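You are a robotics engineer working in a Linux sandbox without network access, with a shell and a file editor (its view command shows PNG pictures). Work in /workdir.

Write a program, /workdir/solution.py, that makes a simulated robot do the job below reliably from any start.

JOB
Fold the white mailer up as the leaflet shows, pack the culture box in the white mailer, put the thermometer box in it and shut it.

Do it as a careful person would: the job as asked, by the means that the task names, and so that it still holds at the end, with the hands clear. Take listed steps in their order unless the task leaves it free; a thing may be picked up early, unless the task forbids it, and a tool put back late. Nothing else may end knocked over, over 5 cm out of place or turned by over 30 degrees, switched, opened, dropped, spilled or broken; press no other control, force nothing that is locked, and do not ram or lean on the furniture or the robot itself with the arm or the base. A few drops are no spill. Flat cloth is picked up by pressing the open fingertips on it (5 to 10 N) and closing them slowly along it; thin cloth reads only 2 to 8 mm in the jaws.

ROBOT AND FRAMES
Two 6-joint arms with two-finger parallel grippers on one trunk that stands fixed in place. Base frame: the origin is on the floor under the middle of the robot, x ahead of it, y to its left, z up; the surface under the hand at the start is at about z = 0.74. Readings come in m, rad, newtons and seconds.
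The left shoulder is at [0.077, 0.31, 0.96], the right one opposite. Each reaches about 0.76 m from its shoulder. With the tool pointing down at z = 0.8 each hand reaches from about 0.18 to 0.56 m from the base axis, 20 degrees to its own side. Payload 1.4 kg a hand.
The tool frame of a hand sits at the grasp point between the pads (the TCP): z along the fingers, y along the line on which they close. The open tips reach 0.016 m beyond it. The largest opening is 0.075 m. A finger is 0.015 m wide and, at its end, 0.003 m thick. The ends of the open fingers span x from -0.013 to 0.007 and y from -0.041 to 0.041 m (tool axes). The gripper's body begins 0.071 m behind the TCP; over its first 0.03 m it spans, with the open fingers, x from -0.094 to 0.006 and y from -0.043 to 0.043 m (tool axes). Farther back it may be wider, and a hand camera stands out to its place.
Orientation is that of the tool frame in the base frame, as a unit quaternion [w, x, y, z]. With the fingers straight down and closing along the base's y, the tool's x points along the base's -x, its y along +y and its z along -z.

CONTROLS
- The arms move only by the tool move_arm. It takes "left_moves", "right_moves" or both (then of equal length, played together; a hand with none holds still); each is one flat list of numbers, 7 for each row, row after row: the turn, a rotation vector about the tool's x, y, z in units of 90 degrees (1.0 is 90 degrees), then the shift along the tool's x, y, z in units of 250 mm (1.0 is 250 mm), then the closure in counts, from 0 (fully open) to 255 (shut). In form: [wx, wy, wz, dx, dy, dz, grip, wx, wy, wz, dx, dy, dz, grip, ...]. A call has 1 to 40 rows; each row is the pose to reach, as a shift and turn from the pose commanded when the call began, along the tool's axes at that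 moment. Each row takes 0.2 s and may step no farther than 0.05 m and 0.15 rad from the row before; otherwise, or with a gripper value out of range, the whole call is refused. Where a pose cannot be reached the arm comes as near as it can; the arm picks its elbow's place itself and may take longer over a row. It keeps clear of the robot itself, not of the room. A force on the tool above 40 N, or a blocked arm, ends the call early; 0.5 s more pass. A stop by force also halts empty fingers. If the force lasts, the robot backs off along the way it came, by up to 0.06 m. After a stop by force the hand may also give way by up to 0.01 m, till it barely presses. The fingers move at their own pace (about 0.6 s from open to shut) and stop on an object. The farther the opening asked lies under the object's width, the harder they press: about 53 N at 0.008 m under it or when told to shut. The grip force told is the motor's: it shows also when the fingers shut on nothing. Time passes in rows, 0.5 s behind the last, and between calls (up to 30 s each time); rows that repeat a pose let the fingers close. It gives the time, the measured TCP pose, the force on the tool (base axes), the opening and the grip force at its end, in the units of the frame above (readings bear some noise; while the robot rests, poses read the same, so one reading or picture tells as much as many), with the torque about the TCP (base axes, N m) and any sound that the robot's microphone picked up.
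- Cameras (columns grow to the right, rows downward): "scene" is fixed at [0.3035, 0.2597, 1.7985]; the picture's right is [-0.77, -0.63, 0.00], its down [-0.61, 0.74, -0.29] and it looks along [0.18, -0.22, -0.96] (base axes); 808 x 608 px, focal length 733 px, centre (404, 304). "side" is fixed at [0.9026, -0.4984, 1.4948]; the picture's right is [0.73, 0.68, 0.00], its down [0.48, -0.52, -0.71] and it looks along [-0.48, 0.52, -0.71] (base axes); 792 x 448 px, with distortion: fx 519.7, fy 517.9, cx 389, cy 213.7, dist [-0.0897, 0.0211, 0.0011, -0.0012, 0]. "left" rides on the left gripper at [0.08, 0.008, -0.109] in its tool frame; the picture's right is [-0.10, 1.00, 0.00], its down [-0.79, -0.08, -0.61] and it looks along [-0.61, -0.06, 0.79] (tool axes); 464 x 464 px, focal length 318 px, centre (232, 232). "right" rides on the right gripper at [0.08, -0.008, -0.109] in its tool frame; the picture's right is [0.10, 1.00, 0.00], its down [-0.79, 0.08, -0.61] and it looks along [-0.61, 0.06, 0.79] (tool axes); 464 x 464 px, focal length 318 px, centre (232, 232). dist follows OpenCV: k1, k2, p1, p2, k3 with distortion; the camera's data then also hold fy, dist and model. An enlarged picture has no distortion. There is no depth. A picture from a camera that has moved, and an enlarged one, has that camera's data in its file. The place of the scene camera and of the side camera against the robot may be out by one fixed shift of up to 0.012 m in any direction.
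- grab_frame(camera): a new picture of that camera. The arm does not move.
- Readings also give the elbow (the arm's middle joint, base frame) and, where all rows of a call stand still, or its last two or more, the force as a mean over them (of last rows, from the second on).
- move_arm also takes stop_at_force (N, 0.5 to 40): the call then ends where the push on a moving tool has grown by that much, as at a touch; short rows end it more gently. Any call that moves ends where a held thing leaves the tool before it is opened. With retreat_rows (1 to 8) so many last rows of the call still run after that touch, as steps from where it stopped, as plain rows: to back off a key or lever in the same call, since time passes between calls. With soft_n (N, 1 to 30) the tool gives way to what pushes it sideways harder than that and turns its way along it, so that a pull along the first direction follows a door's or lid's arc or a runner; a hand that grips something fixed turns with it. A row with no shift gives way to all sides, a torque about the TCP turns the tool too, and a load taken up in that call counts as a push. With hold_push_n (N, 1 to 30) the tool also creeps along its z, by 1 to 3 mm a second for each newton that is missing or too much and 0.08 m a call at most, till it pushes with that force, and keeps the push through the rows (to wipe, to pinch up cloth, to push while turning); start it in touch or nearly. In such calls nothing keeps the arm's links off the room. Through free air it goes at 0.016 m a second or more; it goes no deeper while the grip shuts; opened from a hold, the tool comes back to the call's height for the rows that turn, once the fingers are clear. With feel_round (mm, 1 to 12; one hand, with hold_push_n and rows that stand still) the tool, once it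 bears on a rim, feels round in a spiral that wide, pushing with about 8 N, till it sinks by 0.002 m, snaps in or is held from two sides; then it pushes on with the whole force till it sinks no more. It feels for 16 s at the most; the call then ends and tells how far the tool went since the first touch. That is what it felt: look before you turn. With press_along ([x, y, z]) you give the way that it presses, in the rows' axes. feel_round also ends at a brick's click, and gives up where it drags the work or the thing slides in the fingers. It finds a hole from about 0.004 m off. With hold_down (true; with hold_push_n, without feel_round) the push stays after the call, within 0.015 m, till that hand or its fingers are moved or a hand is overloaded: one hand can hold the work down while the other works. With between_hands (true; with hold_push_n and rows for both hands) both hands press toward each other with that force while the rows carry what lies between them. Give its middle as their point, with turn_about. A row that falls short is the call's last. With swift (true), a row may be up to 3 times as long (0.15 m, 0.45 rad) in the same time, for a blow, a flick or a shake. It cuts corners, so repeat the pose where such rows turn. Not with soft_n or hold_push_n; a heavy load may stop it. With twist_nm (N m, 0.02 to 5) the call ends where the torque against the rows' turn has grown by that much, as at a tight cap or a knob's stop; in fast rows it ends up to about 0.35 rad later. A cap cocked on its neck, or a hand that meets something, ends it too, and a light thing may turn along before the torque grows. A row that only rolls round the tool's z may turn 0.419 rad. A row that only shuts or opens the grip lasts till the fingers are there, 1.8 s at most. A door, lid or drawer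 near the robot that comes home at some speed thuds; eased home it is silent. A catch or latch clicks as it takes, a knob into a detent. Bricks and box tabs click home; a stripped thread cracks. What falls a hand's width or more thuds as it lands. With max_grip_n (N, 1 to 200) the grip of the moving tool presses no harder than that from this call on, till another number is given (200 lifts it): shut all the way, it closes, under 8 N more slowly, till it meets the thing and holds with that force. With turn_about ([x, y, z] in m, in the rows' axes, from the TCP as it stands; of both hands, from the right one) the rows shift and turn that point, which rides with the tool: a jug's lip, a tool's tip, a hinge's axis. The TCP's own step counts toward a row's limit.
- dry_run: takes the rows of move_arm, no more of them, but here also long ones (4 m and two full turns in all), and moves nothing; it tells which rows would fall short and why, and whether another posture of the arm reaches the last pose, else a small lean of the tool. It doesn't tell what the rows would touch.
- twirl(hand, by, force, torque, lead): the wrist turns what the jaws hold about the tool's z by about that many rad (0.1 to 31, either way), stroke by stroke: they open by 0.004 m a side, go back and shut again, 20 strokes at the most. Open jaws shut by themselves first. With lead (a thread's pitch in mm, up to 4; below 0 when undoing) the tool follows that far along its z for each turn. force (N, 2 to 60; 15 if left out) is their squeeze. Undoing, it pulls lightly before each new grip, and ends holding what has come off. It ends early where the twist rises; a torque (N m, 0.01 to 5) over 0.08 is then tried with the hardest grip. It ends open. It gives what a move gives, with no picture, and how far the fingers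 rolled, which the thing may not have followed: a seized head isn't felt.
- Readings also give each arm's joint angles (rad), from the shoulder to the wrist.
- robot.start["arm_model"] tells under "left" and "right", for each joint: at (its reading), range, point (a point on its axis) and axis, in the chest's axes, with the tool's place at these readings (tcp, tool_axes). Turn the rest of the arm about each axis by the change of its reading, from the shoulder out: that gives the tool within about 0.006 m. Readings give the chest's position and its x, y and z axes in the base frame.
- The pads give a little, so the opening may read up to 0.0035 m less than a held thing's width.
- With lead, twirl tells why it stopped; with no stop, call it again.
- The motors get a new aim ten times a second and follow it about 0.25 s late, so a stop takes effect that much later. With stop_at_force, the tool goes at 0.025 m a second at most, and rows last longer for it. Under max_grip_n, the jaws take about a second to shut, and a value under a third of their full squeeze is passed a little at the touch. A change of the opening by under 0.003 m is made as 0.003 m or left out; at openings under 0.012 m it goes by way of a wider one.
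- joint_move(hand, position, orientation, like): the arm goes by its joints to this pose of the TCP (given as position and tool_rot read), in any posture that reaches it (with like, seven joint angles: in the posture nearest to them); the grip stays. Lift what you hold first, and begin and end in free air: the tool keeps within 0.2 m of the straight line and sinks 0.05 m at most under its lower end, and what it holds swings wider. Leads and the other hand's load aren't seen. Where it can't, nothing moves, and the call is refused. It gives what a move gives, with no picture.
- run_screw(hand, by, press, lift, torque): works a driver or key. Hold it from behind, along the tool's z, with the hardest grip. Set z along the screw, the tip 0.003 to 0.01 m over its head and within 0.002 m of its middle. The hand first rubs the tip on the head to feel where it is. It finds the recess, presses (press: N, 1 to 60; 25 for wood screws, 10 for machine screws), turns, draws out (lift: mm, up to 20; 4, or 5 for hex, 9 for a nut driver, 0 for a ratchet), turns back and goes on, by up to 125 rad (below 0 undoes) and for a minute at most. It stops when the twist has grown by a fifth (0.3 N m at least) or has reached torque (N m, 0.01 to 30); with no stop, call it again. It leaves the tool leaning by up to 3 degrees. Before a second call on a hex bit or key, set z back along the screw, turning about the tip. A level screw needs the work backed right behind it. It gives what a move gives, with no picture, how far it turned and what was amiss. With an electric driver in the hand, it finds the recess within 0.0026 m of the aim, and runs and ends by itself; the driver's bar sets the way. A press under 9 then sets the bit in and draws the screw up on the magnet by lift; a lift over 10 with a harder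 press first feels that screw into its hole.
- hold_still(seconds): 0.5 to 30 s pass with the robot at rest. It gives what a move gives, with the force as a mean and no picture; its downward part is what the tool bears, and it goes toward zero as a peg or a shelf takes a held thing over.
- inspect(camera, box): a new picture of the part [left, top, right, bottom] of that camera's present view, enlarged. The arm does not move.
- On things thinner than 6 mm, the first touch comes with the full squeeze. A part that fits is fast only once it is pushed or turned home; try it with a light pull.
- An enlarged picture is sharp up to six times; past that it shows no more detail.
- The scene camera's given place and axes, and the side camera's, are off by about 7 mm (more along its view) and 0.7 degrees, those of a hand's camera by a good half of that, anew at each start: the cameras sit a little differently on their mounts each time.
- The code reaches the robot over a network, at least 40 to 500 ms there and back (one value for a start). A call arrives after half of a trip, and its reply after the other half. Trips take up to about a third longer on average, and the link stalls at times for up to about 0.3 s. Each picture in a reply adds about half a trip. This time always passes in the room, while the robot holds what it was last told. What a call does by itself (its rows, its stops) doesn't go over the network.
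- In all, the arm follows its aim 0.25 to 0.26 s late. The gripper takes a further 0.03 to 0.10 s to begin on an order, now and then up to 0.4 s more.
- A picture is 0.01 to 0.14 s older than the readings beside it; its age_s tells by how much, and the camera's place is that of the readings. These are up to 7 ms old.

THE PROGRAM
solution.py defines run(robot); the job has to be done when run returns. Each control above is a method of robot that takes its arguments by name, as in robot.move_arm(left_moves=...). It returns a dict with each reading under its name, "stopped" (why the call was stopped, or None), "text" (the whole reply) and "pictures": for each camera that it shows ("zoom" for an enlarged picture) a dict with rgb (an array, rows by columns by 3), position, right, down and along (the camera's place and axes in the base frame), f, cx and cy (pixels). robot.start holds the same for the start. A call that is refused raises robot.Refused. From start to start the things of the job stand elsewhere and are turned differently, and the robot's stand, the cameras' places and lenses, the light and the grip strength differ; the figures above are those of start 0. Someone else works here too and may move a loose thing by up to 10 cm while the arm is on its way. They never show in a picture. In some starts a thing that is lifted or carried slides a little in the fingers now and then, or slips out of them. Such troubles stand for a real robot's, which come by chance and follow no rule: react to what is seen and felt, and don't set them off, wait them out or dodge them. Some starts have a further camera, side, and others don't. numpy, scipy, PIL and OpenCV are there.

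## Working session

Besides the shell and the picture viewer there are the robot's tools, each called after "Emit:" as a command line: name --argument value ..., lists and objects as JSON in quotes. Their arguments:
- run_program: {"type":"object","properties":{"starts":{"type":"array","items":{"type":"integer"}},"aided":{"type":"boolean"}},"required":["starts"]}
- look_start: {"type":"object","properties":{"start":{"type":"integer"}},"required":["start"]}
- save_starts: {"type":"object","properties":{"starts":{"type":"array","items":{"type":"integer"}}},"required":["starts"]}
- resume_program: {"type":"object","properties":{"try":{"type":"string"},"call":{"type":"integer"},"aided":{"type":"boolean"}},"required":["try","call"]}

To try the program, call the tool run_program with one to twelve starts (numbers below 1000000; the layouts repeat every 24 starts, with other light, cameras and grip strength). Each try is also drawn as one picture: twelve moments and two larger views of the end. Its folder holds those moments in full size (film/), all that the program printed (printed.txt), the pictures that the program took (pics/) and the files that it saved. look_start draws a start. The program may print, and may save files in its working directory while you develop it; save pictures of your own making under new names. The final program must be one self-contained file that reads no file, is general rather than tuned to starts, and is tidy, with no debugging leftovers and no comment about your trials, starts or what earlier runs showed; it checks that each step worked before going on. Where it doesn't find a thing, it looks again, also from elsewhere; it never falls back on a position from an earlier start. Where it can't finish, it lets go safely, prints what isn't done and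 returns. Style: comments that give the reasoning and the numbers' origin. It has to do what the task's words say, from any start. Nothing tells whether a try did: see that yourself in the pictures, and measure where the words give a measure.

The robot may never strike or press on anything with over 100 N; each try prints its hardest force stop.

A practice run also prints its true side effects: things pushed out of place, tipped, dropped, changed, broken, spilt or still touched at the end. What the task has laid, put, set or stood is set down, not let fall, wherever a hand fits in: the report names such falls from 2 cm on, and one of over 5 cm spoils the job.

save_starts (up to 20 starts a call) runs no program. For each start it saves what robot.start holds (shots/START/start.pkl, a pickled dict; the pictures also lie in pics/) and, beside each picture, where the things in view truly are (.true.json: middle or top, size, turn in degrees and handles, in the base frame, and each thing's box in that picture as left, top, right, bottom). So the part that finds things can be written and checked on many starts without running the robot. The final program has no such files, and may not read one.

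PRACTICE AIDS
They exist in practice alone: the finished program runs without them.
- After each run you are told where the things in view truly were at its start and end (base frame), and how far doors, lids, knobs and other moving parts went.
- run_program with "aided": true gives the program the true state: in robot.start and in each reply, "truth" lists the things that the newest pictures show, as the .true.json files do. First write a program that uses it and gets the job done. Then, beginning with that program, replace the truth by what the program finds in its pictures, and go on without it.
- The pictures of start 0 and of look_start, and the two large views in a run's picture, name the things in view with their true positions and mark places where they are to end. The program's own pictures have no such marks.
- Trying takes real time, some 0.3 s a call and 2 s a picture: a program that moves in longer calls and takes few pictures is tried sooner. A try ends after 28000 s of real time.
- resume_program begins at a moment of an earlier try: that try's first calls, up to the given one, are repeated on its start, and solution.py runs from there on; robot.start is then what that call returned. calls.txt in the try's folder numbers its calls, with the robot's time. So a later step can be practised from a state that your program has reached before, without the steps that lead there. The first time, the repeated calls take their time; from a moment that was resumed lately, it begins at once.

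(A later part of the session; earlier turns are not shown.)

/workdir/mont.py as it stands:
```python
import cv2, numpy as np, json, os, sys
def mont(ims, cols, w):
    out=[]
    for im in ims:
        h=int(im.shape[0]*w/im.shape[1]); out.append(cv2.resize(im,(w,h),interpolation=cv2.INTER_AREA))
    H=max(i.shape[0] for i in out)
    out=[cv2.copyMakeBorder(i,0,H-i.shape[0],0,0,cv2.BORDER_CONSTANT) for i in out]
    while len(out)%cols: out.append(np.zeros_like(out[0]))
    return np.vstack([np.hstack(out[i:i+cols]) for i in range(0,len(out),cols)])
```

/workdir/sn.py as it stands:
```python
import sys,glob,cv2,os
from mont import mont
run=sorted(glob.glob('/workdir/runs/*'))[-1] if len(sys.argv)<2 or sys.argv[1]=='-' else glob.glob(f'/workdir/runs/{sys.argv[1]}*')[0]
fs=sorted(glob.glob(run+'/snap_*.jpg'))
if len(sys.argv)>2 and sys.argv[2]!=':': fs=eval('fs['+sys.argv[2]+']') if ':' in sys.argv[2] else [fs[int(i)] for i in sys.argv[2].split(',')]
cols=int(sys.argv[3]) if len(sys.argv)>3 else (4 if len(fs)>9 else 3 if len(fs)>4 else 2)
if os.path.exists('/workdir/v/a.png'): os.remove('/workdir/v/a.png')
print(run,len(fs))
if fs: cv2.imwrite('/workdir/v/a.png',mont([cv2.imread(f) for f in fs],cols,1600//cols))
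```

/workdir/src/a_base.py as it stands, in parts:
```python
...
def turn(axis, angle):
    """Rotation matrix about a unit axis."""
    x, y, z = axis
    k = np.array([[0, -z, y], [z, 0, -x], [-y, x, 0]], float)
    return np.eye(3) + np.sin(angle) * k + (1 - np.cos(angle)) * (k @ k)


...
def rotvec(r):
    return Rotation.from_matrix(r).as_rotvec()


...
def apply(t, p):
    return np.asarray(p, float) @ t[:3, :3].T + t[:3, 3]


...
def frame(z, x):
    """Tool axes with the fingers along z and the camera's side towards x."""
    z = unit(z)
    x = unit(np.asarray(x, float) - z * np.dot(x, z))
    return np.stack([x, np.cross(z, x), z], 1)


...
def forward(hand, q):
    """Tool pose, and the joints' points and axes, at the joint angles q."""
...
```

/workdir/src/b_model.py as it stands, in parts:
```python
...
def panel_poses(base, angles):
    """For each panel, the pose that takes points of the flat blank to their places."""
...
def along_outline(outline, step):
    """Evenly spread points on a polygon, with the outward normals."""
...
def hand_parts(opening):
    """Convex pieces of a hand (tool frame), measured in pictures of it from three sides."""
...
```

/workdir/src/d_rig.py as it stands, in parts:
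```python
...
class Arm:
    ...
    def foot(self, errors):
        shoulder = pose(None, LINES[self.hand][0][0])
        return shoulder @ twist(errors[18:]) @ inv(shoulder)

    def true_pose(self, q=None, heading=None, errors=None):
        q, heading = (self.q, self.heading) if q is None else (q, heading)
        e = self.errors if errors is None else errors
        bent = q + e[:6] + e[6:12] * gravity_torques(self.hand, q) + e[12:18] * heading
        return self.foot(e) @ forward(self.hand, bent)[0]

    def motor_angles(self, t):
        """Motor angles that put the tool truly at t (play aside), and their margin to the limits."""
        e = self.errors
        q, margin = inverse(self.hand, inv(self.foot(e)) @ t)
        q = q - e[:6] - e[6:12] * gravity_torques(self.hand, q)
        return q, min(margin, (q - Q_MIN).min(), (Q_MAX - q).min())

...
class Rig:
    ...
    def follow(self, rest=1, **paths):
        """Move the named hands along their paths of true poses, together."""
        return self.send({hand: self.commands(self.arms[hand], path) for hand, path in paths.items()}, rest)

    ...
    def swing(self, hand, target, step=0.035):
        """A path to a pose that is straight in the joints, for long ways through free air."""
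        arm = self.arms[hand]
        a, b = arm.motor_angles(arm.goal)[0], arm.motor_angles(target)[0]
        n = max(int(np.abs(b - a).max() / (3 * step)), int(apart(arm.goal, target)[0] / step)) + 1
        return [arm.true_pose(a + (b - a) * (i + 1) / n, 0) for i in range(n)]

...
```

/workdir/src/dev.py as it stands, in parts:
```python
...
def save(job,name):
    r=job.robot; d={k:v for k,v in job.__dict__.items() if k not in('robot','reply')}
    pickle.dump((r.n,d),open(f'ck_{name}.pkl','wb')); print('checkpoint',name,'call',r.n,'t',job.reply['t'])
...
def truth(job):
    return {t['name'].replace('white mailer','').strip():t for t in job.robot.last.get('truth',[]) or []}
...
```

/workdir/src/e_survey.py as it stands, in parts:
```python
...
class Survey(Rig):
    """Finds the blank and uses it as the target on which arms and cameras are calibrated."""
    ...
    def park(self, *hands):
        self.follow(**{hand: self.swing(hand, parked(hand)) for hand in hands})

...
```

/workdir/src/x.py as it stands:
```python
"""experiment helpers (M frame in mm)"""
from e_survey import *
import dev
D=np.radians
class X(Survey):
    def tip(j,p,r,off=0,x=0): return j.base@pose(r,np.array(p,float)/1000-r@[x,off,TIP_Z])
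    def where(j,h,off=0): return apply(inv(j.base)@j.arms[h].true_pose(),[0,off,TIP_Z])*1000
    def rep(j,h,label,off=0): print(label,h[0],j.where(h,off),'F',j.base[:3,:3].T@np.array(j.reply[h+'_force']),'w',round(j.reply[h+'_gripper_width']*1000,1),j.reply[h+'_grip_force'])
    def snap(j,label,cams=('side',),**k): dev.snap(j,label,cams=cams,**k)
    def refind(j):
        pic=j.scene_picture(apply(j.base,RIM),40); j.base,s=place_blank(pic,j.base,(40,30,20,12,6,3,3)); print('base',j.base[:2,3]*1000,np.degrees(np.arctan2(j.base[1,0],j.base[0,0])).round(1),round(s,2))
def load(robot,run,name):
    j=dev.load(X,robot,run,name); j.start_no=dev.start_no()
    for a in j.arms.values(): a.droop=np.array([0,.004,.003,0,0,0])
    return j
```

```bash
cd /workdir && python sn.py - : 3; ls runs/013_start12; cat runs/013_start12/calls.txt | tail -25
```

```text
/workdir/runs/013_start12 6
calls.txt
ck_slid.pkl
film
film.png
pics
printed.txt
snap_001.jpg
snap_002.jpg
snap_003.jpg
snap_004.jpg
snap_005.jpg
snap_006.jpg
solution.py
43 90.3 s move_arm
44 90.4 s grab_frame
45 96.0 s move_arm
46 101.5 s move_arm
47 103.3 s move_arm
48 105.2 s move_arm
49 105.3 s inspect
50 107.8 s move_arm
51 110.8 s move_arm
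52 110.9 s inspect
53 114.2 s move_arm
54 116.3 s move_arm
55 121.1 s move_arm
56 121.2 s inspect
57 126.6 s move_arm
58 128.2 s move_arm
59 130.4 s move_arm
60 136.2 s move_arm
61 136.4 s grab_frame
62 138.7 s move_arm
63 138.8 s grab_frame
64 140.8 s move_arm
65 141.0 s grab_frame
66 142.9 s move_arm
67 143.0 s grab_frame
```

View /workdir/v/a.png

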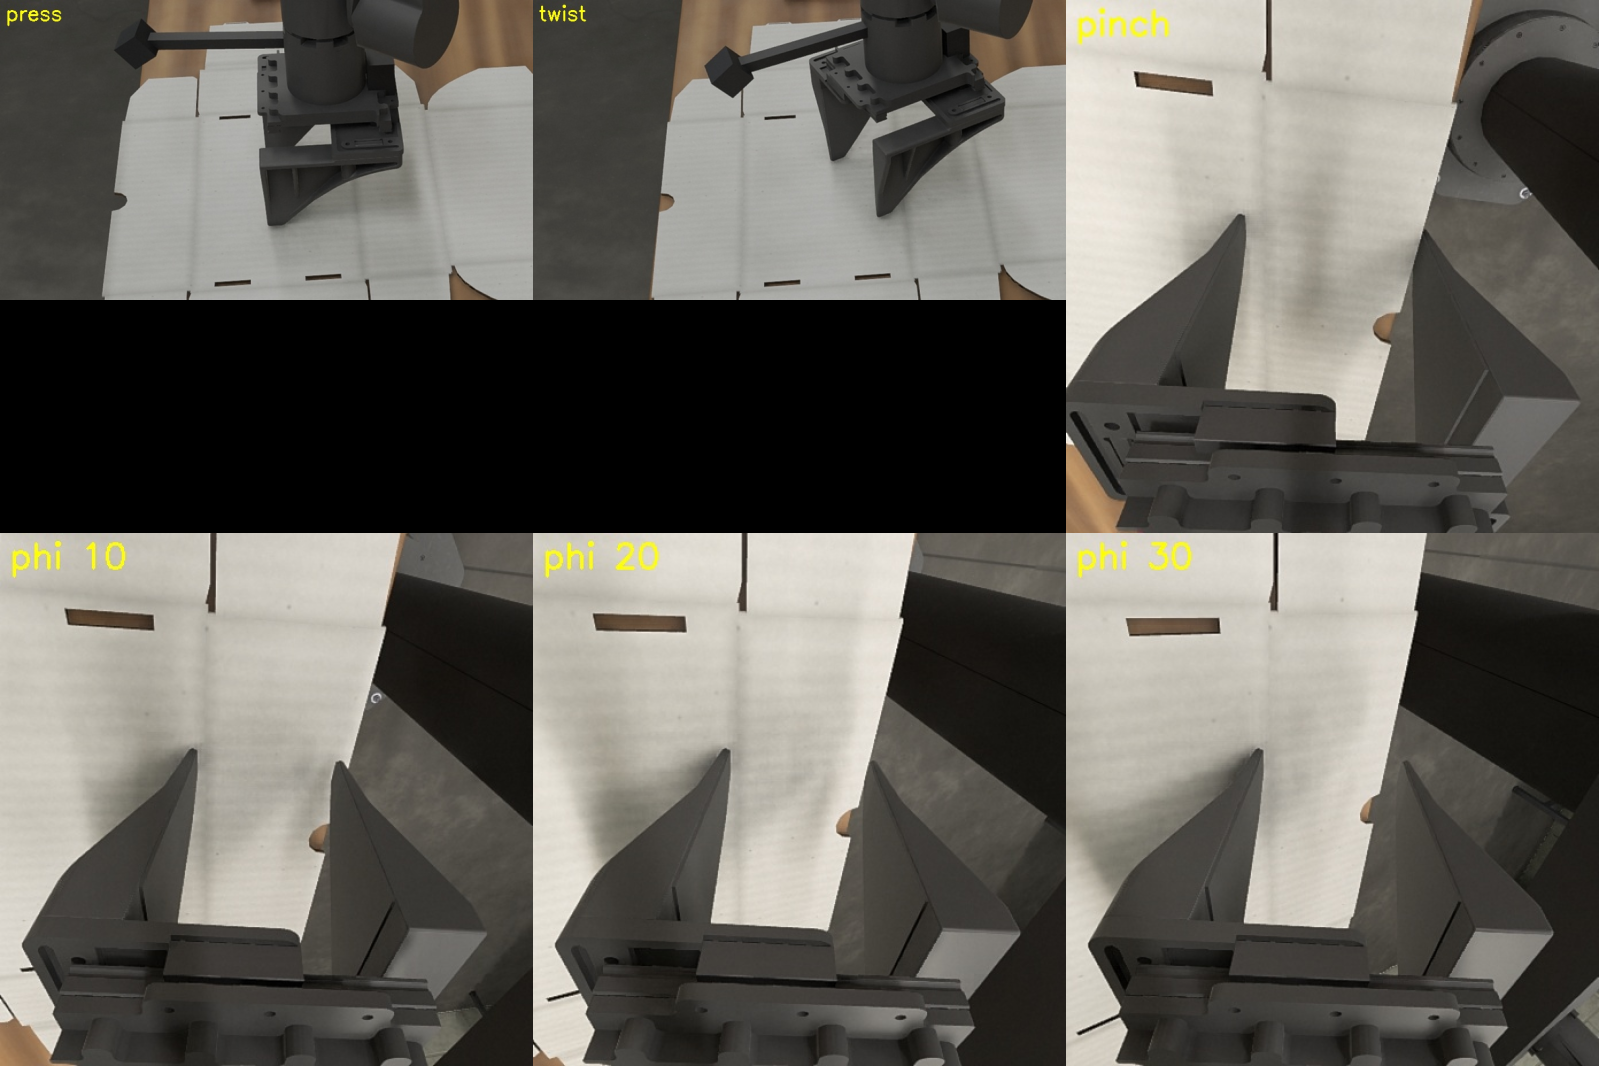

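```bash
cd /workdir && cat >> src/x.py <<'EOF'
def A(j,*names):
    T=dev.truth(j); m=T.get('')
    return ' '.join(f"{n}={T[n]['now'] if n in T else '?'}" for n in names)+(f" @{m['centre'][:2]} {m['yaw']}" if m else '')
X.ang=A
EOF
cat > solution.py <<'EOF'
import sys; sys.path.insert(0,'/workdir/src')
from x import *
def run(robot):
    j=load(robot,'009','survey')
    h='left'; j.arms[h].grip=0
    r=frame([0,0,-1],[0,-1,0])   # fingers along mailer x
    j.follow(left=j.swing(h,j.tip([0,0,60],r)))
    j.go(h,j.tip([0,0,12],r)); j.go(h,j.tip([0,0,-16],r),step=.004); j.rep(h,'press'); j.snap('press')
    for y in (15,30,45):
        j.go(h,j.tip([0,y,-16],r),step=.004); j.rep(h,'drag '+j.ang())
    r2=turn(EZ,D(25))@r
    j.go(h,j.tip([0,45,-16],r2),angle=.04); j.rep(h,'twist '+j.ang())
    j.go(h,j.tip([0,45,-16],r),angle=.04); j.rep(h,'back '+j.ang())
    j.go(h,j.tip([0,45,60],r)); j.park(h); j.refind()
    dev.save(j,'slid')
    rl=frame([0.7,0,-1],[0,-1,0]); rl=frame([0.7,0,-1],[-1,0,0])
    def rr(b): return turn(EX,D(b))@frame([-0.15,0,-1],[1,0,0])
    off=-0.039*np.sign(rr(0)[1,1]); h='right'; j.arms[h].grip=0
    j.follow(left=j.swing('left',j.tip([-40,0,70],rl)),right=j.swing(h,j.tip([60,-135,60],rr(12),off)))
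    j.go('left',j.tip([-40,0,15],rl)); j.go('left',j.tip([-40,0,-30],rl),step=.004); j.rep('left','hold')
    j.snap('ready',['right'])
    for b,pre,step in [(12,10,.003),(12,10,.02),(12,20,.003),(25,12,.003),(5,12,.003),(40,12,.003)]:
        j.go(h,j.tip([60,-133,15],rr(b),off)); j.go(h,j.tip([60,-133,-2],rr(b),off),step=.004); a=j.where(h,off)
        j.go(h,j.tip([60,-124.7+pre,-2],rr(b),off),step=.004); j.rep(h,f'b{b} pre{pre} {a} in '+j.ang('front wall'),off)
        j.go(h,j.tip([60,-124.7+pre,8],rr(b),off),step=step); j.rep(h,'   up '+j.ang('front wall'),off)
        j.robot.hold_still(seconds=3); print('   wait',j.ang('front wall'))
        j.go(h,j.tip([60,-136,10],rr(b),off)); print('   off',j.ang('front wall'))
EOF
```

```text
(no output)
```

Emit:
resume_program --try "runs/009_start12" --call 45 --aided true

```text
start 12: the program ran to its end; ended at 210 s after 52 calls; force stops 0; side effects: kit box is still touched; picture: runs/014_start12/film.png
truly, at the start (base frame, m): white mailer middle [0.395, 0.006, 0.741], turned -90.0 degrees; culture box middle [0.415, 0.313, 0.749], turned 2.0 degrees; white mailer inside top [0.399, 0.006, 0.743], turned -90.0 degrees; thermometer box middle [0.505, -0.293, 0.749], turned -89.0 degrees; white mailer right front ear middle [0.304, -0.122, 0.741], turned to -0.0 degrees (shut 90.0, open 0.0); white mailer left inner wall middle [0.395, 0.21, 0.741], turned to 0.0 degrees (shut 90.0, open 0.0); white mailer left wall top middle [0.395, 0.175, 0.741], turned to 0.0 degrees (shut 90.0, open 0.0); white mailer left outer wall middle [0.395, 0.141, 0.741], turned to 0.0 degrees (shut 90.0, open 0.0); white mailer right outer wall middle [0.396, -0.129, 0.741], turned to 0.0 degrees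 (shut 90.0, open 0.0); white mailer left front ear middle [0.303, 0.133, 0.741], turned to -0.0 degrees (shut 90.0, open 0.0); white mailer right wall top middle [0.396, -0.164, 0.741], turned to 0.0 degrees (shut 90.0, open 0.0); white mailer front wall middle [0.303, 0.005, 0.741], turned to 0.0 degrees (shut 90.0, open 0.0); white mailer right inner wall middle [0.396, -0.199, 0.741], turned to 0.0 degrees (shut 90.0, open 0.0); white mailer left back ear middle [0.487, 0.133, 0.741], turned to 0.0 degrees (shut 90.0, open 0.0); white mailer right back ear middle [0.487, -0.121, 0.741], turned to 0.0 degrees (shut 90.0, open 0.0); white mailer back wall middle [0.488, 0.006, 0.741], turned to -0.0 degrees (shut 90.0, open 0.0)
truly, at the end (base frame, m): white mailer middle [0.435, 0.001, 0.741], turned -88.0 degrees; culture box middle [0.415, 0.313, 0.749], turned 2.0 degrees; white mailer inside top [0.439, 0.001, 0.743], turned -88.0 degrees; thermometer box middle [0.51, -0.293, 0.749], turned -93.0 degrees; white mailer front wall middle [0.342, -0.002, 0.741], turned to 0.0 degrees (shut 90.0, open 0.0); white mailer left outer wall middle [0.431, 0.136, 0.742], turned to 0.1 degrees (shut 90.0, open 0.0); white mailer right front ear middle [0.347, -0.129, 0.742], turned to 0.0 degrees (shut 90.0, open 0.0); white mailer back wall middle [0.528, 0.003, 0.742], turned to -0.0 degrees (shut 90.0, open 0.0); white mailer left back ear middle [0.523, 0.131, 0.742], turned to 0.0 degrees (shut 90.0, open 0.0); white mailer left wall top middle [0.43, 0.171, 0.742], turned to -0.0 degrees (shut 90.0, open 0.0); white mailer left front ear middle [0.34, 0.126, 0.742], turned to 0.0 degrees (shut 90.0, open 0.0); white mailer left inner wall middle [0.429, 0.205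, 0.742], turned to -0.0 degrees (shut 90.0, open 0.0); white mailer right outer wall middle [0.439, -0.134, 0.742], turned to 0.2 degrees (shut 90.0, open 0.0); white mailer right wall top middle [0.44, -0.169, 0.742], turned to 0.1 degrees (shut 90.0, open 0.0); white mailer lid middle [0.619, 0.006, 0.741], turned to 0.0 degrees (shut 90.0, open 0.0); white mailer left lid wing middle [0.617, 0.121, 0.742], turned to 0.0 degrees (shut 90.0, open 0.0)
truly, parts that move: white mailer right front ear turns from 90 (shut) to 0 (open) degrees: -0 at the start, -0 to -0 on the way, 0 at the end; white mailer left inner wall turns from 90 (shut) to 0 (open) degrees: 0 at the start, 0 to 0 on the way, -0 at the end; white mailer left wall top turns from 90 (shut) to 0 (open) degrees: 0 at the start, 0 to 0 on the way, -0 at the end; white mailer left outer wall turns from 90 (shut) to 0 (open) degrees: 0 at the start, 0 to 0.1 on the way, 0.1 at the end; white mailer right outer wall turns from 90 (shut) to 0 (open) degrees: 0 at the start, 0 to 0.2 on the way, 0.2 at the end; white mailer left front ear turns from 90 (shut) to 0 (open) degrees: -0 at the start, -0 to -0 on the way, 0 at the end; white mailer right wall top turns from 90 (shut) to 0 (open) degrees: 0 at the start, 0 to 0.1 on the way, 0.1 at the end; white mailer front wall turns from 90 (shut) to 0 (open) degrees: 0 at the start, 0 to 0.1 on the way, 0 at the end
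 0.0
press | ([0.395, 0.006, 0.741], -90.0, 0) 
drag  @[0.396, 0.005] -90.0 l [-0.5  4.2  1.9] F [-2.3 -6.3  6.3] w 74.9 0.1
drag  @[0.407, 0.003] -89.0 l [ 1.8 18.3  2.3] F [-1.3 -5.   6.9] w 74.9 0.0
drag  @[0.417, 0.002] -89.0 l [ 3.7 34.5  2.4] F [-3.1 -5.6  5.4] w 74.9 0.1
twist  @[0.417, 0.002] -89.0 l [ 0.8 49.6  3.1] F [1.1 4.9 6.2] w 74.9 0.1
back  @[0.419, 0.003] -89.0 l [ 1.7 44.6  2.2] F [-1.8 -5.4  5.2] w 74.9 0.1
base [420.9   7. ] -89.5 1.0
checkpoint slid call 57 t 124.4
hold l [-34.5   3.1   3.5] F [-7.3 -5.8 22.2] w 74.9 0.2
ready | ([0.424, -0.001, 0.741], -89.0, 0) 
b12 pre10 [  49.4 -121.1   27.7] in front wall=0.1 @[0.431, 0.001] -89.0 r [  50.7 -115.3   30.2] F [ 14.2 -20.1  25.4] w 73.7 0.0
   up front wall=0.1 @[0.432, 0.001] -89.0 r [  49.5 -114.4   34.2] F [ 5.8 -9.9 10.3] w 74.5 0.0
   wait front wall=0.1 @[0.432, 0.001] -89.0
   off front wall=0.1 @[0.432, 0.001] -89.0
b12 pre10 [  44.5 -112.9   27.3] in front wall=0.1 @[0.432, 0.001] -89.0 r [  50.5 -115.6   30.2] F [ 13.4 -19.6  24.7] w 73.7 0.1
   up front wall=0.1 @[0.432, 0.001] -89.0 r [  49.4 -114.8   33.6] F [ 11.2 -16.7  23.8] w 73.7 0.1
   wait front wall=0.1 @[0.432, 0.001] -89.0
   off front wall=0.1 @[0.432, 0.001] -89.0
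b12 pre20 [  44.4 -113.6   27.7] in front wall=0.1 @[0.435, 0.002] -89.0 r [  51.5 -110.7   32. ] F [ 12.9 -20.9  25.2] w 73.7 0.1
   up front wall=0.1 @[0.435, 0.002] -89.0 r [  50.9 -109.3   35.7] F [  7.8 -13.5  14.3] w 74.1 0.0
   wait front wall=0.1 @[0.435, 0.002] -88.0
   off front wall=0.1 @[0.435, 0.002] -88.0
b25 pre12 [  62.3 -134.1    1.6] in front wall=0.1 @[0.435, 0.002] -88.0 r [  62.1 -131.9    1.2] F [ 1.5 -7.3 11. ] w 74.9 0.2
   up front wall=0.1 @[0.435, 0.002] -88.0 r [  65.2 -117.2    7.8] F [-0.5 -0.2 -1.1] w 74.9 0.1
   wait front wall=0.1 @[0.435, 0.002] -88.0
   off front wall=0.1 @[0.435, 0.002] -88.0
b5 pre12 [  60.7 -134.8    1.1] in front wall=0.0 @[0.435, 0.001] -88.0 r [  59.9 -124.7    1.3] F [ 1.6 -3.1  3.4] w 74.9 0.7
   up front wall=0.0 @[0.435, 0.001] -88.0 r [  64.  -116.1    5.8] F [ 0.3 -0.7 -1.9] w 74.9 0.2
   wait front wall=0.0 @[0.435, 0.001] -88.0
   off front wall=0.0 @[0.435, 0.001] -88.0
b40 pre12 [  62.7 -132.9    1.8] in front wall=0.0 @[0.435, 0.001] -88.0 r [  60.2 -128.7    0.7] F [  3.  -15.8  21. ] w 74.9 0.1
   up front wall=0.0 @[0.435, 0.001] -88.0 r [  59.9 -112.5    9.2] F [-0.4  0.  -0.8] w 74.9 0.0
   wait front wall=0.0 @[0.435, 0.001] -88.0
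   off front wall=0.0 @[0.435, 0.001] -88.0
```

```bash
cd /workdir && cat > src/clear.py <<'EOF'
"""dev: clearances between hands, arms, mailer panels, table (metres)"""
from d_rig import *
from scipy.spatial import ConvexHull
import functools
def _edges(p,step):
    h=ConvexHull(p); pts=[p]
    es={tuple(sorted((a,b))) for s in h.simplices for a,b in ((s[0],s[1]),(s[1],s[2]),(s[0],s[2]))}
    for a,b in es:
        n=int(np.linalg.norm(p[a]-p[b])/step)
        if n: pts.append(p[a]+(p[b]-p[a])*(np.arange(1,n+1)/(n+1))[:,None])
    return np.concatenate(pts),np.unique(h.equations.round(6),axis=0)
@functools.lru_cache(None)
def shape(mm):
    parts=hand_parts(mm/1000*1.044); out=[_edges(p,0.003 if i in(0,4) else 0.006 if i<8 else 0.012) for i,p in enumerate(parts)]
    pts=np.concatenate([o[0] for o in out]); idx=np.concatenate([[i]*len(o[0]) for i,o in enumerate(out)])
    n=max(len(o[1]) for o in out); pl=np.array([np.concatenate([o[1]]+[o[1][:1]]*(n-len(o[1]))) for o in out])
    return pts,idx,pl
PN=['f+tip','f+1','f+2','f+3','f-tip','f-1','f-2','f-3','rail','cyl','j5','stalk','cam']
def to_hand(pts,t,opening):
    pl=shape(round(opening*1000))[2]; q=apply(inv(t),pts)
    d=(q@pl.reshape(-1,4)[:,:3].T+pl.reshape(-1,4)[:,3]).reshape(len(q),*pl.shape[:2]).max(2)
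    return d  # points x parts
def links(arm,t):
    q=arm.motor_angles(t)[0]; p=apply(arm.foot(arm.errors),forward(arm.hand,q+arm.errors[:6])[1])
    s=np.linspace(0,1,8)[:,None]
    return np.concatenate([p[2]+(p[3]-p[2])*s,p[3]+(p[4]-p[3])*s[::2]]),0.042
def hands(a,ta,oa,b,tb,ob):
    pa,ia,_=shape(round(oa*1000)); pb,ib,_=shape(round(ob*1000)); wa,wb=apply(ta,pa),apply(tb,pb)
    res=[]
    d=to_hand(wa,tb,ob); i,k=np.unravel_index(d.argmin(),d.shape); res.append((d.min(),PN[ia[i]],PN[k]))
    d=to_hand(wb,ta,oa); i,k=np.unravel_index(d.argmin(),d.shape); res.append((d.min(),PN[k],PN[ib[i]]))
    la,r=links(a,ta); lb,_=links(b,tb)
    res.append((np.linalg.norm(la[:,None]-wb[::3],axis=2).min()-r,'arm','hand'))
    res.append((np.linalg.norm(lb[:,None]-wa[::3],axis=2).min()-r,'hand','arm'))
    res.append((np.linalg.norm(la[:,None]-lb,axis=2).min()-2*r,'arm','arm'))
    return min(res)
def _hull(o):
    return ConvexHull(o).equations
HULL={n:_hull(p[3]) for n,p in PANELS.items()}
RIMS={n:np.c_[along_outline(p[3],0.003)[0],np.full(len(along_outline(p[3],0.003)[0]),0.0015)] if n[0]!='top' else np.array([[np.sign(n[1])*.1696,y,.0015] for y in np.linspace(-.058,.058,30)]) for n,p in PANELS.items()}
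def mailer(t,opening,base,angles):
    """{panel:(distance,part)}"""
    pts,idx,_=shape(round(opening*1000)); w=apply(t,pts); out={}
    for n,P in panel_poses(base,angles).items():
        q=apply(inv(P),w); d2=(q[:,:2]@HULL[n][:,:2].T+HULL[n][:,2]).max(1); dz=np.abs(q[:,2]-0.0015)-0.0015
        d=np.where((d2>0)&(dz>0),np.hypot(d2,dz),np.maximum(d2,dz)); i=d.argmin()
        out[n]=(d[i],PN[idx[i]])
    return out
def nm(n): return n if isinstance(n,str) else n[0]+'+-'[n[1]<0]
def near(t,opening,base,angles,lim=0.006):
    return ' '.join(f"{nm(n)}:{d*1000:.0f}({p})" for n,(d,p) in mailer(t,opening,base,angles).items() if d<lim)
EOF
cat >> src/x.py <<'EOF'
import clear
def _follow(j,rest=1,**paths):
    n=max(len(p) for p in paths.values()); worst=(9,)
    for k in list(range(0,n,3))+[n-1]:
        t={h:(paths[h][min(k,len(paths[h])-1)] if h in paths else j.arms[h].true_pose()) for h in HANDS}
        o={h:0.075*(1-j.arms[h].grip/255) for h in HANDS}
        worst=min(worst,clear.hands(j.arms['left'],t['left'],o['left'],j.arms['right'],t['right'],o['right']))
    if worst[0]<0.006: print('!! hands',round(worst[0]*1000),worst[1:],'call',j.robot.n+1)
    return Survey.follow(j,rest,**paths)
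X.follow=_follow
def offline(run,name):
    import pickle,glob
    n,d=pickle.load(open(glob.glob(f'/workdir/runs/{run}*/ck_{name}.pkl')[0],'rb')); j=X.__new__(X); j.__dict__.update(d); return j
EOF
cat > /tmp/t.py <<'EOF'
import sys; sys.path.insert(0,'/workdir/src')
from x import *
import time
j=offline('009','survey'); L,R=j.arms['left'],j.arms['right']
def rr(b): return turn(EX,D(b))@frame([-0.15,0,-1],[1,0,0])
off=-0.039*np.sign(rr(0)[1,1])
t0=time.time()
for rl,p in [(frame([0.7,0,-1],[-1,0,0]),[-40,0,3]),(frame([0.2,0.1,-1],[-1,-0.6,0]),[0,25,3]),(frame([0.3,0,-1],[-1,-0.3,0]),[10,35,3]),(frame([0.4,0,-1],[-1,0,0]),[10,45,3])]:
  for b in (0,12,35):
    tl=j.tip(p,rl); tr=j.tip([40,-125,0],rr(b),off)
    print(p,b,clear.hands(L,tl,0,R,tr,.075),L.motor_angles(tl)[1].round(2),R.motor_angles(tr)[1].round(2))
print(time.time()-t0)
EOF
python /tmp/t.py
```

```text
[-40, 0, 3] 0 (np.float64(-0.01171563736218291), 'rail', 'rail') 1.0 0.99
[-40, 0, 3] 12 (np.float64(-0.004477216780694862), 'rail', 'f-2') 1.0 1.02
[-40, 0, 3] 35 (np.float64(0.031356880632648396), 'rail', 'f-1') 1.0 0.75
[0, 25, 3] 0 (np.float64(-0.008320762016220187), 'rail', 'rail') 0.86 0.99
[0, 25, 3] 12 (np.float64(0.00922759793339166), 'rail', 'f-2') 0.86 1.02
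[0, 25, 3] 35 (np.float64(0.03593590843545551), 'cam', 'f-3') 0.86 0.75
[10, 35, 3] 0 (np.float64(0.007141058643027928), 'rail', 'f-3') 0.72 0.99
[10, 35, 3] 12 (np.float64(0.024644569580270156), 'rail', 'f-3') 0.72 1.02
[10, 35, 3] 35 (np.float64(0.05150784895535758), 'rail', 'f-tip') 0.72 0.75
[10, 45, 3] 0 (np.float64(0.014671194926809822), 'rail', 'f-2') 0.88 0.99
[10, 45, 3] 12 (np.float64(0.03391588220679152), 'rail', 'f-3') 0.88 1.02
[10, 45, 3] 35 (np.float64(0.05503631913609884), 'rail', 'f-tip') 0.88 0.75
0.06006789207458496
```

```bash
cd /workdir && cat > solution.py <<'EOF'
import sys; sys.path.insert(0,'/workdir/src')
from x import *
def run(robot):
    j=load(robot,'009','survey')
    rl=frame([0.4,0,-1],[-1,0,0])
    def rr(b): return turn(EX,D(b))@frame([-0.15,0,-1],[1,0,0])
    off=-0.039*np.sign(rr(0)[1,1]); h='right'; j.arms[h].grip=0; j.arms['left'].grip=255
    x=40; W='front wall'
    j.follow(left=j.swing('left',j.tip([10,45,70],rl)),right=j.swing(h,j.tip([x,-137,60],rr(12),off)))
    j.go('left',j.tip([10,45,15],rl)); j.go('left',j.tip([10,45,-30],rl),step=.004); j.rep('left','hold')
    j.snap('ready',['right'])
    for b,pre,z0 in [(8,8,-5),(8,16,-5),(20,8,-5)]:
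        j.go(h,j.tip([x,-137,15],rr(b),off)); j.go(h,j.tip([x,-135,z0],rr(b),off),step=.004); a=j.where(h,off)
        j.go(h,j.tip([x,-124.7+pre,z0],rr(b),off),step=.004); j.rep(h,f'b{b} pre{pre} {a} in '+j.ang(W),off)
        for dz in (4,8):
            j.go(h,j.tip([x,-124.7+pre,z0+dz],rr(b),off),step=.003); j.rep(h,'   up '+j.ang(W),off)
        j.robot.hold_still(seconds=3); print('   wait',j.ang(W))
        j.go(h,j.tip([x,-137,z0+8],rr(b),off)); print('   off',j.ang(W))
    b=35
    j.go(h,j.tip([x,-137,15],rr(b),off)); j.go(h,j.tip([x,-135,-10],rr(b),off),step=.004); j.go(h,j.tip([x,-119,-10],rr(b),off),step=.004);j.rep(h,'under '+j.ang(W),off)
    for z in (-4,2,8,14):
        j.go(h,j.tip([x,-116,z],rr(b),off),step=.003); j.rep(h,'   up '+j.ang(W),off)
    j.snap('up',['right'])
    def arc(th,r,d=1.5): t=D(th); return [x,-61.5-r*np.cos(t)-d*np.sin(t),1.5+r*np.sin(t)-d*np.cos(t)]
    last=15
    for th in [30,45,60]:
        j.go(h,*[j.tip(arc(t,48),rr(b),off) for t in range(last,th+1,15)],step=.005); j.rep(h,f'th={th} '+j.ang(W),off)
        j.go(h,*[j.tip(arc(t,48),rr(b),off) for t in range(th,14,-15)],step=.005); j.rep(h,'   off '+j.ang(W),off)
    j.snap('60',['right'])
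    dev.save(j,'fw60')
EOF
```

```text
(no output)
```

Emit:
resume_program --try "runs/009_start12" --call 45 --aided true

```text
start 12: the program ran to its end; ended at 171 s after 40 calls; force stops 0; side effects: kit box is still touched; picture: runs/015_start12/film.png
truly, at the start (base frame, m): white mailer middle [0.395, 0.006, 0.741], turned -90.0 degrees; culture box middle [0.415, 0.313, 0.749], turned 2.0 degrees; white mailer inside top [0.399, 0.006, 0.743], turned -90.0 degrees; thermometer box middle [0.505, -0.293, 0.749], turned -89.0 degrees; white mailer right front ear middle [0.304, -0.122, 0.741], turned to -0.0 degrees (shut 90.0, open 0.0); white mailer left inner wall middle [0.395, 0.21, 0.741], turned to 0.0 degrees (shut 90.0, open 0.0); white mailer left wall top middle [0.395, 0.175, 0.741], turned to 0.0 degrees (shut 90.0, open 0.0); white mailer left outer wall middle [0.395, 0.141, 0.741], turned to 0.0 degrees (shut 90.0, open 0.0); white mailer right outer wall middle [0.396, -0.129, 0.741], turned to 0.0 degrees (shut 90.0, open 0.0); white mailer left front ear middle [0.303, 0.133, 0.741], turned to -0.0 degrees (shut 90.0, open 0.0); white mailer right wall top middle [0.396, -0.164, 0.741], turned to 0.0 degrees (shut 90.0, open 0.0); white mailer front wall middle [0.303, 0.005, 0.741], turned to 0.0 degrees (shut 90.0, open 0.0); white mailer right inner wall middle [0.396, -0.199, 0.741], turned to 0.0 degrees (shut 90.0, open 0.0); white mailer left back ear middle [0.487, 0.133, 0.741], turned to 0.0 degrees (shut 90.0, open 0.0); white mailer right back ear middle [0.487, -0.121, 0.741], turned to 0.0 degrees (shut 90.0, open 0.0); white mailer back wall middle [0.488, 0.006, 0.741], turned to -0.0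 degrees (shut 90.0, open 0.0)
truly, at the end (base frame, m): white mailer middle [0.401, 0.005, 0.741], turned -90.0 degrees; culture box middle [0.415, 0.313, 0.749], turned 2.0 degrees; white mailer inside top [0.405, 0.005, 0.743], turned -90.0 degrees; thermometer box middle [0.505, -0.293, 0.749], turned -89.0 degrees; white mailer front wall middle [0.308, 0.005, 0.742], turned to 0.0 degrees (shut 90.0, open 0.0); white mailer back wall middle [0.494, 0.004, 0.741], turned to 0.0 degrees (shut 90.0, open 0.0); white mailer right front ear middle [0.309, -0.123, 0.742], turned to 0.0 degrees (shut 90.0, open 0.0); white mailer right back ear middle [0.493, -0.123, 0.742], turned to 0.0 degrees (shut 90.0, open 0.0); white mailer right outer wall middle [0.401, -0.13, 0.742], turned to 0.0 degrees (shut 90.0, open 0.0); white mailer left back ear middle [0.493, 0.132, 0.742], turned to 0.0 degrees (shut 90.0, open 0.0); white mailer lid middle [0.585, 0.004, 0.741], turned to -0.0 degrees (shut 90.0, open 0.0); white mailer left outer wall middle [0.401, 0.14, 0.742], turned to 0.0 degrees (shut 90.0, open 0.0); white mailer right wall top middle [0.401, -0.165, 0.742], turned to -0.0 degrees (shut 90.0, open 0.0); white mailer left front ear middle [0.309, 0.132, 0.742], turned to 0.0 degrees (shut 90.0, open 0.0); white mailer left wall top middle [0.401, 0.174, 0.742], turned to -0.0 degrees (shut 90.0, open 0.0); white mailer right lid wing middle [0.586, -0.111, 0.742], turned to 0.0 degrees (shut 90.0, open 0.0)
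truly, parts that move: white mailer right front ear turns from 90 (shut) to 0 (open) degrees: -0 at the start, -0 to -0 on the way, 0 at the end; white mailer left inner wall turns from 90 (shut) to 0 (open) degrees: 0 at the start, 0 to 0 on the way, 0 at the end; white mailer left wall top turns from 90 (shut) to 0 (open) degrees: 0 at the start, 0 to 0 on the way, -0 at the end; white mailer left outer wall turns from 90 (shut) to 0 (open) degrees: 0 at the start, 0 to 0 on the way, 0 at the end; white mailer right outer wall turns from 90 (shut) to 0 (open) degrees: 0 at the start, 0 to 0 on the way, 0 at the end; white mailer left front ear turns from 90 (shut) to 0 (open) degrees: -0 at the start, -0 to -0 on the way, 0 at the end; white mailer right wall top turns from 90 (shut) to 0 (open) degrees: 0 at the start, 0 to 0 on the way, -0 at the end; white mailer front wall turns from 90 (shut) to 0 (open) degrees: 0 at the start, 0 to 0 on the way, 0 at the end
eady | ([0.395, 0.006, 0.741], -90.0, 0) 
b8 pre8 [  45.9 -140.2   -3.7] in front wall=-0.0 @[0.395, 0.006] -90.0 r [  46.4 -131.6   -3. ] F [ 1.3 -1.9  0.8] w 74.9 0.1
   up front wall=-0.0 @[0.395, 0.006] -90.0 r [  46.4 -132.    -3.4] F [ 1.6 -1.4 -0.1] w 74.9 0.2
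   up front wall=0.0 @[0.395, 0.006] -90.0 r [  47.3 -132.6   -5.9] F [ 0.3 -2.6  2.5] w 74.9 0.1
   wait front wall=0.0 @[0.395, 0.006] -90.0
   off front wall=0.0 @[0.395, 0.005] -90.0
b8 pre16 [  56.4 -154.8   -6.3] in front wall=-0.0 @[0.395, 0.005] -90.0 r [  56.3 -152.3   -1.5] F [  0.8 -11.2  20.9] w 74.1 0.1
   up front wall=-0.0 @[0.395, 0.005] -90.0 r [  56.1 -152.4   -2.1] F [  1.2 -11.8  20.6] w 74.1 0.2
   up front wall=-0.0 @[0.396, 0.005] -90.0 r [  55.6 -152.2   -1.5] F [ -0.6 -12.9  23.8] w 73.7 0.0
   wait front wall=-0.0 @[0.396, 0.005] -90.0
   off front wall=-0.0 @[0.396, 0.005] -90.0
b20 pre8 [  58.3 -149.6  -27.3] in front wall=-0.0 @[0.399, 0.005] -90.0 r [  58.3 -146.   -24.7] F [  1.5 -16.9  27.8] w 74.5 0.0
   up front wall=-0.0 @[0.401, 0.005] -90.0 r [  55.8 -137.6  -23.3] F [ 0.2 -6.1 11.8] w 74.9 0.0
   up front wall=-0.0 @[0.401, 0.005] -90.0 r [  55.4 -137.3  -22.8] F [-0.8 -5.6  9.5] w 74.9 0.1
   wait front wall=-0.0 @[0.401, 0.005] -90.0
   off front wall=-0.0 @[0.401, 0.005] -90.0
under front wall=-0.0 @[0.401, 0.005] -90.0 r [  38.3 -135.9  -28.1] F [ 1.  -2.1  1.5] w 74.9 0.1
   up front wall=-0.0 @[0.401, 0.005] -90.0 r [  39.7 -133.7  -20.9] F [-0.3 -0.6 -2.5] w 74.9 0.1
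   up front wall=-0.0 @[0.401, 0.005] -90.0 r [  42.7 -134.8  -16.1] F [-1.6  0.5 -1.4] w 74.9 0.1
   up front wall=-0.0 @[0.401, 0.005] -90.0 r [  43.5 -134.9  -10.4] F [-1.2 -0.3 -1.8] w 74.9 0.1
   up front wall=-0.0 @[0.401, 0.005] -90.0 r [  39.6 -133.2   -2.3] F [ 0.1 -0.7 -2.2] w 74.9 0.0
up | ([0.401, 0.005, 0.741], -90.0, 0) 
th=30 front wall=-0.0 @[0.401, 0.005] -90.0 r [  38.3 -120.1    7.1] F [ 0.6 -0.8 -2.1] w 74.9 0.1
   off front wall=-0.0 @[0.401, 0.005] -90.0 r [  42.5 -126.6   -8.2] F [0.1 1.  1.6] w 74.9 0.1
th=45 front wall=-0.0 @[0.401, 0.005] -90.0 r [  38.9 -112.8   16.1] F [ 0.4  0.2 -2.8] w 74.9 0.0
   off front wall=-0.0 @[0.401, 0.005] -90.0 r [  41.7 -126.6   -7.7] F [ 0.2 -0.   1.1] w 74.9 0.0
th=60 front wall=0.0 @[0.401, 0.005] -90.0 r [  39.7 -103.6   22.7] F [-0.9  0.  -2.3] w 74.9 0.0
   off front wall=0.0 @[0.401, 0.005] -90.0 r [  41.7 -126.4   -7.7] F [-0.5  1.   1. ] w 74.9 0.1
60 | ([0.401, 0.005, 0.741], -90.0, 0) 
checkpoint fw60 call 85 t 170.8
```

```bash
cd /workdir && cat $(ls -d runs/* | tail -1)/printed.txt | head -12; python sn.py - : 3
```

```text
hold l [10.1 44.4  2.6] F [-4.  -3.2 16.2] w 0.0 40.0
ready | ([0.395, 0.006, 0.741], -90.0, 0) 
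b8 pre8 [  45.9 -140.2   -3.7] in front wall=-0.0 @[0.395, 0.006] -90.0 r [  46.4 -131.6   -3. ] F [ 1.3 -1.9  0.8] w 74.9 0.1
   up front wall=-0.0 @[0.395, 0.006] -90.0 r [  46.4 -132.    -3.4] F [ 1.6 -1.4 -0.1] w 74.9 0.2
   up front wall=0.0 @[0.395, 0.006] -90.0 r [  47.3 -132.6   -5.9] F [ 0.3 -2.6  2.5] w 74.9 0.1
   wait front wall=0.0 @[0.395, 0.006] -90.0
   off front wall=0.0 @[0.395, 0.005] -90.0
b8 pre16 [  56.4 -154.8   -6.3] in front wall=-0.0 @[0.395, 0.005] -90.0 r [  56.3 -152.3   -1.5] F [  0.8 -11.2  20.9] w 74.1 0.1
   up front wall=-0.0 @[0.395, 0.005] -90.0 r [  56.1 -152.4   -2.1] F [  1.2 -11.8  20.6] w 74.1 0.2
   up front wall=-0.0 @[0.396, 0.005] -90.0 r [  55.6 -152.2   -1.5] F [ -0.6 -12.9  23.8] w 73.7 0.0
   wait front wall=-0.0 @[0.396, 0.005] -90.0
   off front wall=-0.0 @[0.396, 0.005] -90.0
/workdir/runs/015_start12 3
```

View /workdir/runs/015_start12/film.png

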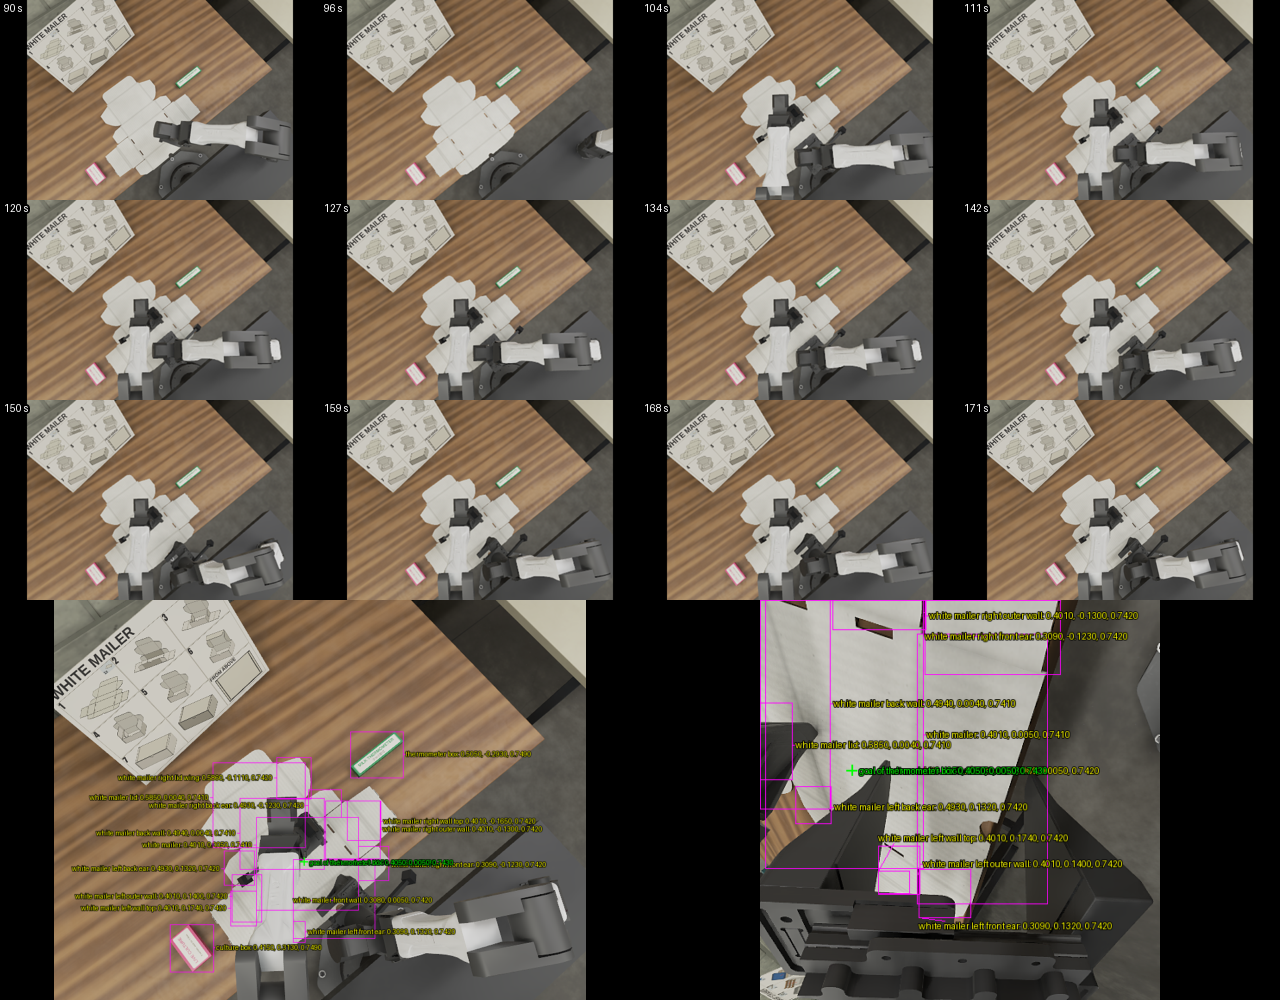

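```bash
cd /workdir && python - <<'EOF'
import re
s=open('src/dev.py').read()
s=s.replace("""r'(t:|left[_ ]|right[_ ]|chest|taken|[\\d.]+ times)'""","""r'(t:|(left|right)_[a-z_ ]+:|chest|taken|[\\d.]+ times)'""")
open('src/dev.py','w').write(s)
EOF
grep -n extra= src/dev.py
cat > solution.py <<'EOF'
import sys; sys.path.insert(0,'/workdir/src')
from x import *
def run(robot):
    j=load(robot,'009','survey')
    rl=frame([0.4,0,-1],[-1,0,0])
    def rr(b): return turn(EX,D(b))@frame([-0.15,0,-1],[1,0,0])
    off=-0.039*np.sign(rr(0)[1,1]); h='right'; j.arms[h].grip=0; j.arms['left'].grip=255
    x=40; W='front wall'
    j.follow(left=j.swing('left',j.tip([10,45,70],rl)),right=j.swing(h,j.tip([x,-137,60],rr(12),off))); j.rep(h,'a',off)
    j.go('left',j.tip([10,45,15],rl)); j.go('left',j.tip([10,45,-30],rl),step=.004); j.rep('left','hold')
    for b,p in [(8,[x,-137,25]),(8,[x,-117,25]),(0,[x,-100,25]),(20,[x,-137,25])]:
        arm=j.arms[h]; t=j.tip(p,rr(b),off); d=inv(arm.command)@forward(h,arm.motor_angles(t)[0])[0]
        r=j.robot.dry_run(right_moves=[float(v) for v in [*(rotvec(d[:3,:3])/(np.pi/2)),*(d[:3,3]/.25),0]]); print({k:v for k,v in r.items() if k!='text' and not k.startswith(('left_','right_','chest'))})
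        j.go(h,t); j.rep(h,f'{b} {p}',off)
    print(j.reply['text'])
EOF
```

```text
11:            extra=[l for l in r['text'].split('\n') if not re.match(r'(t:|(left|right)_[a-z_ ]+:|chest|taken|[\d.]+ times)',l)]
```

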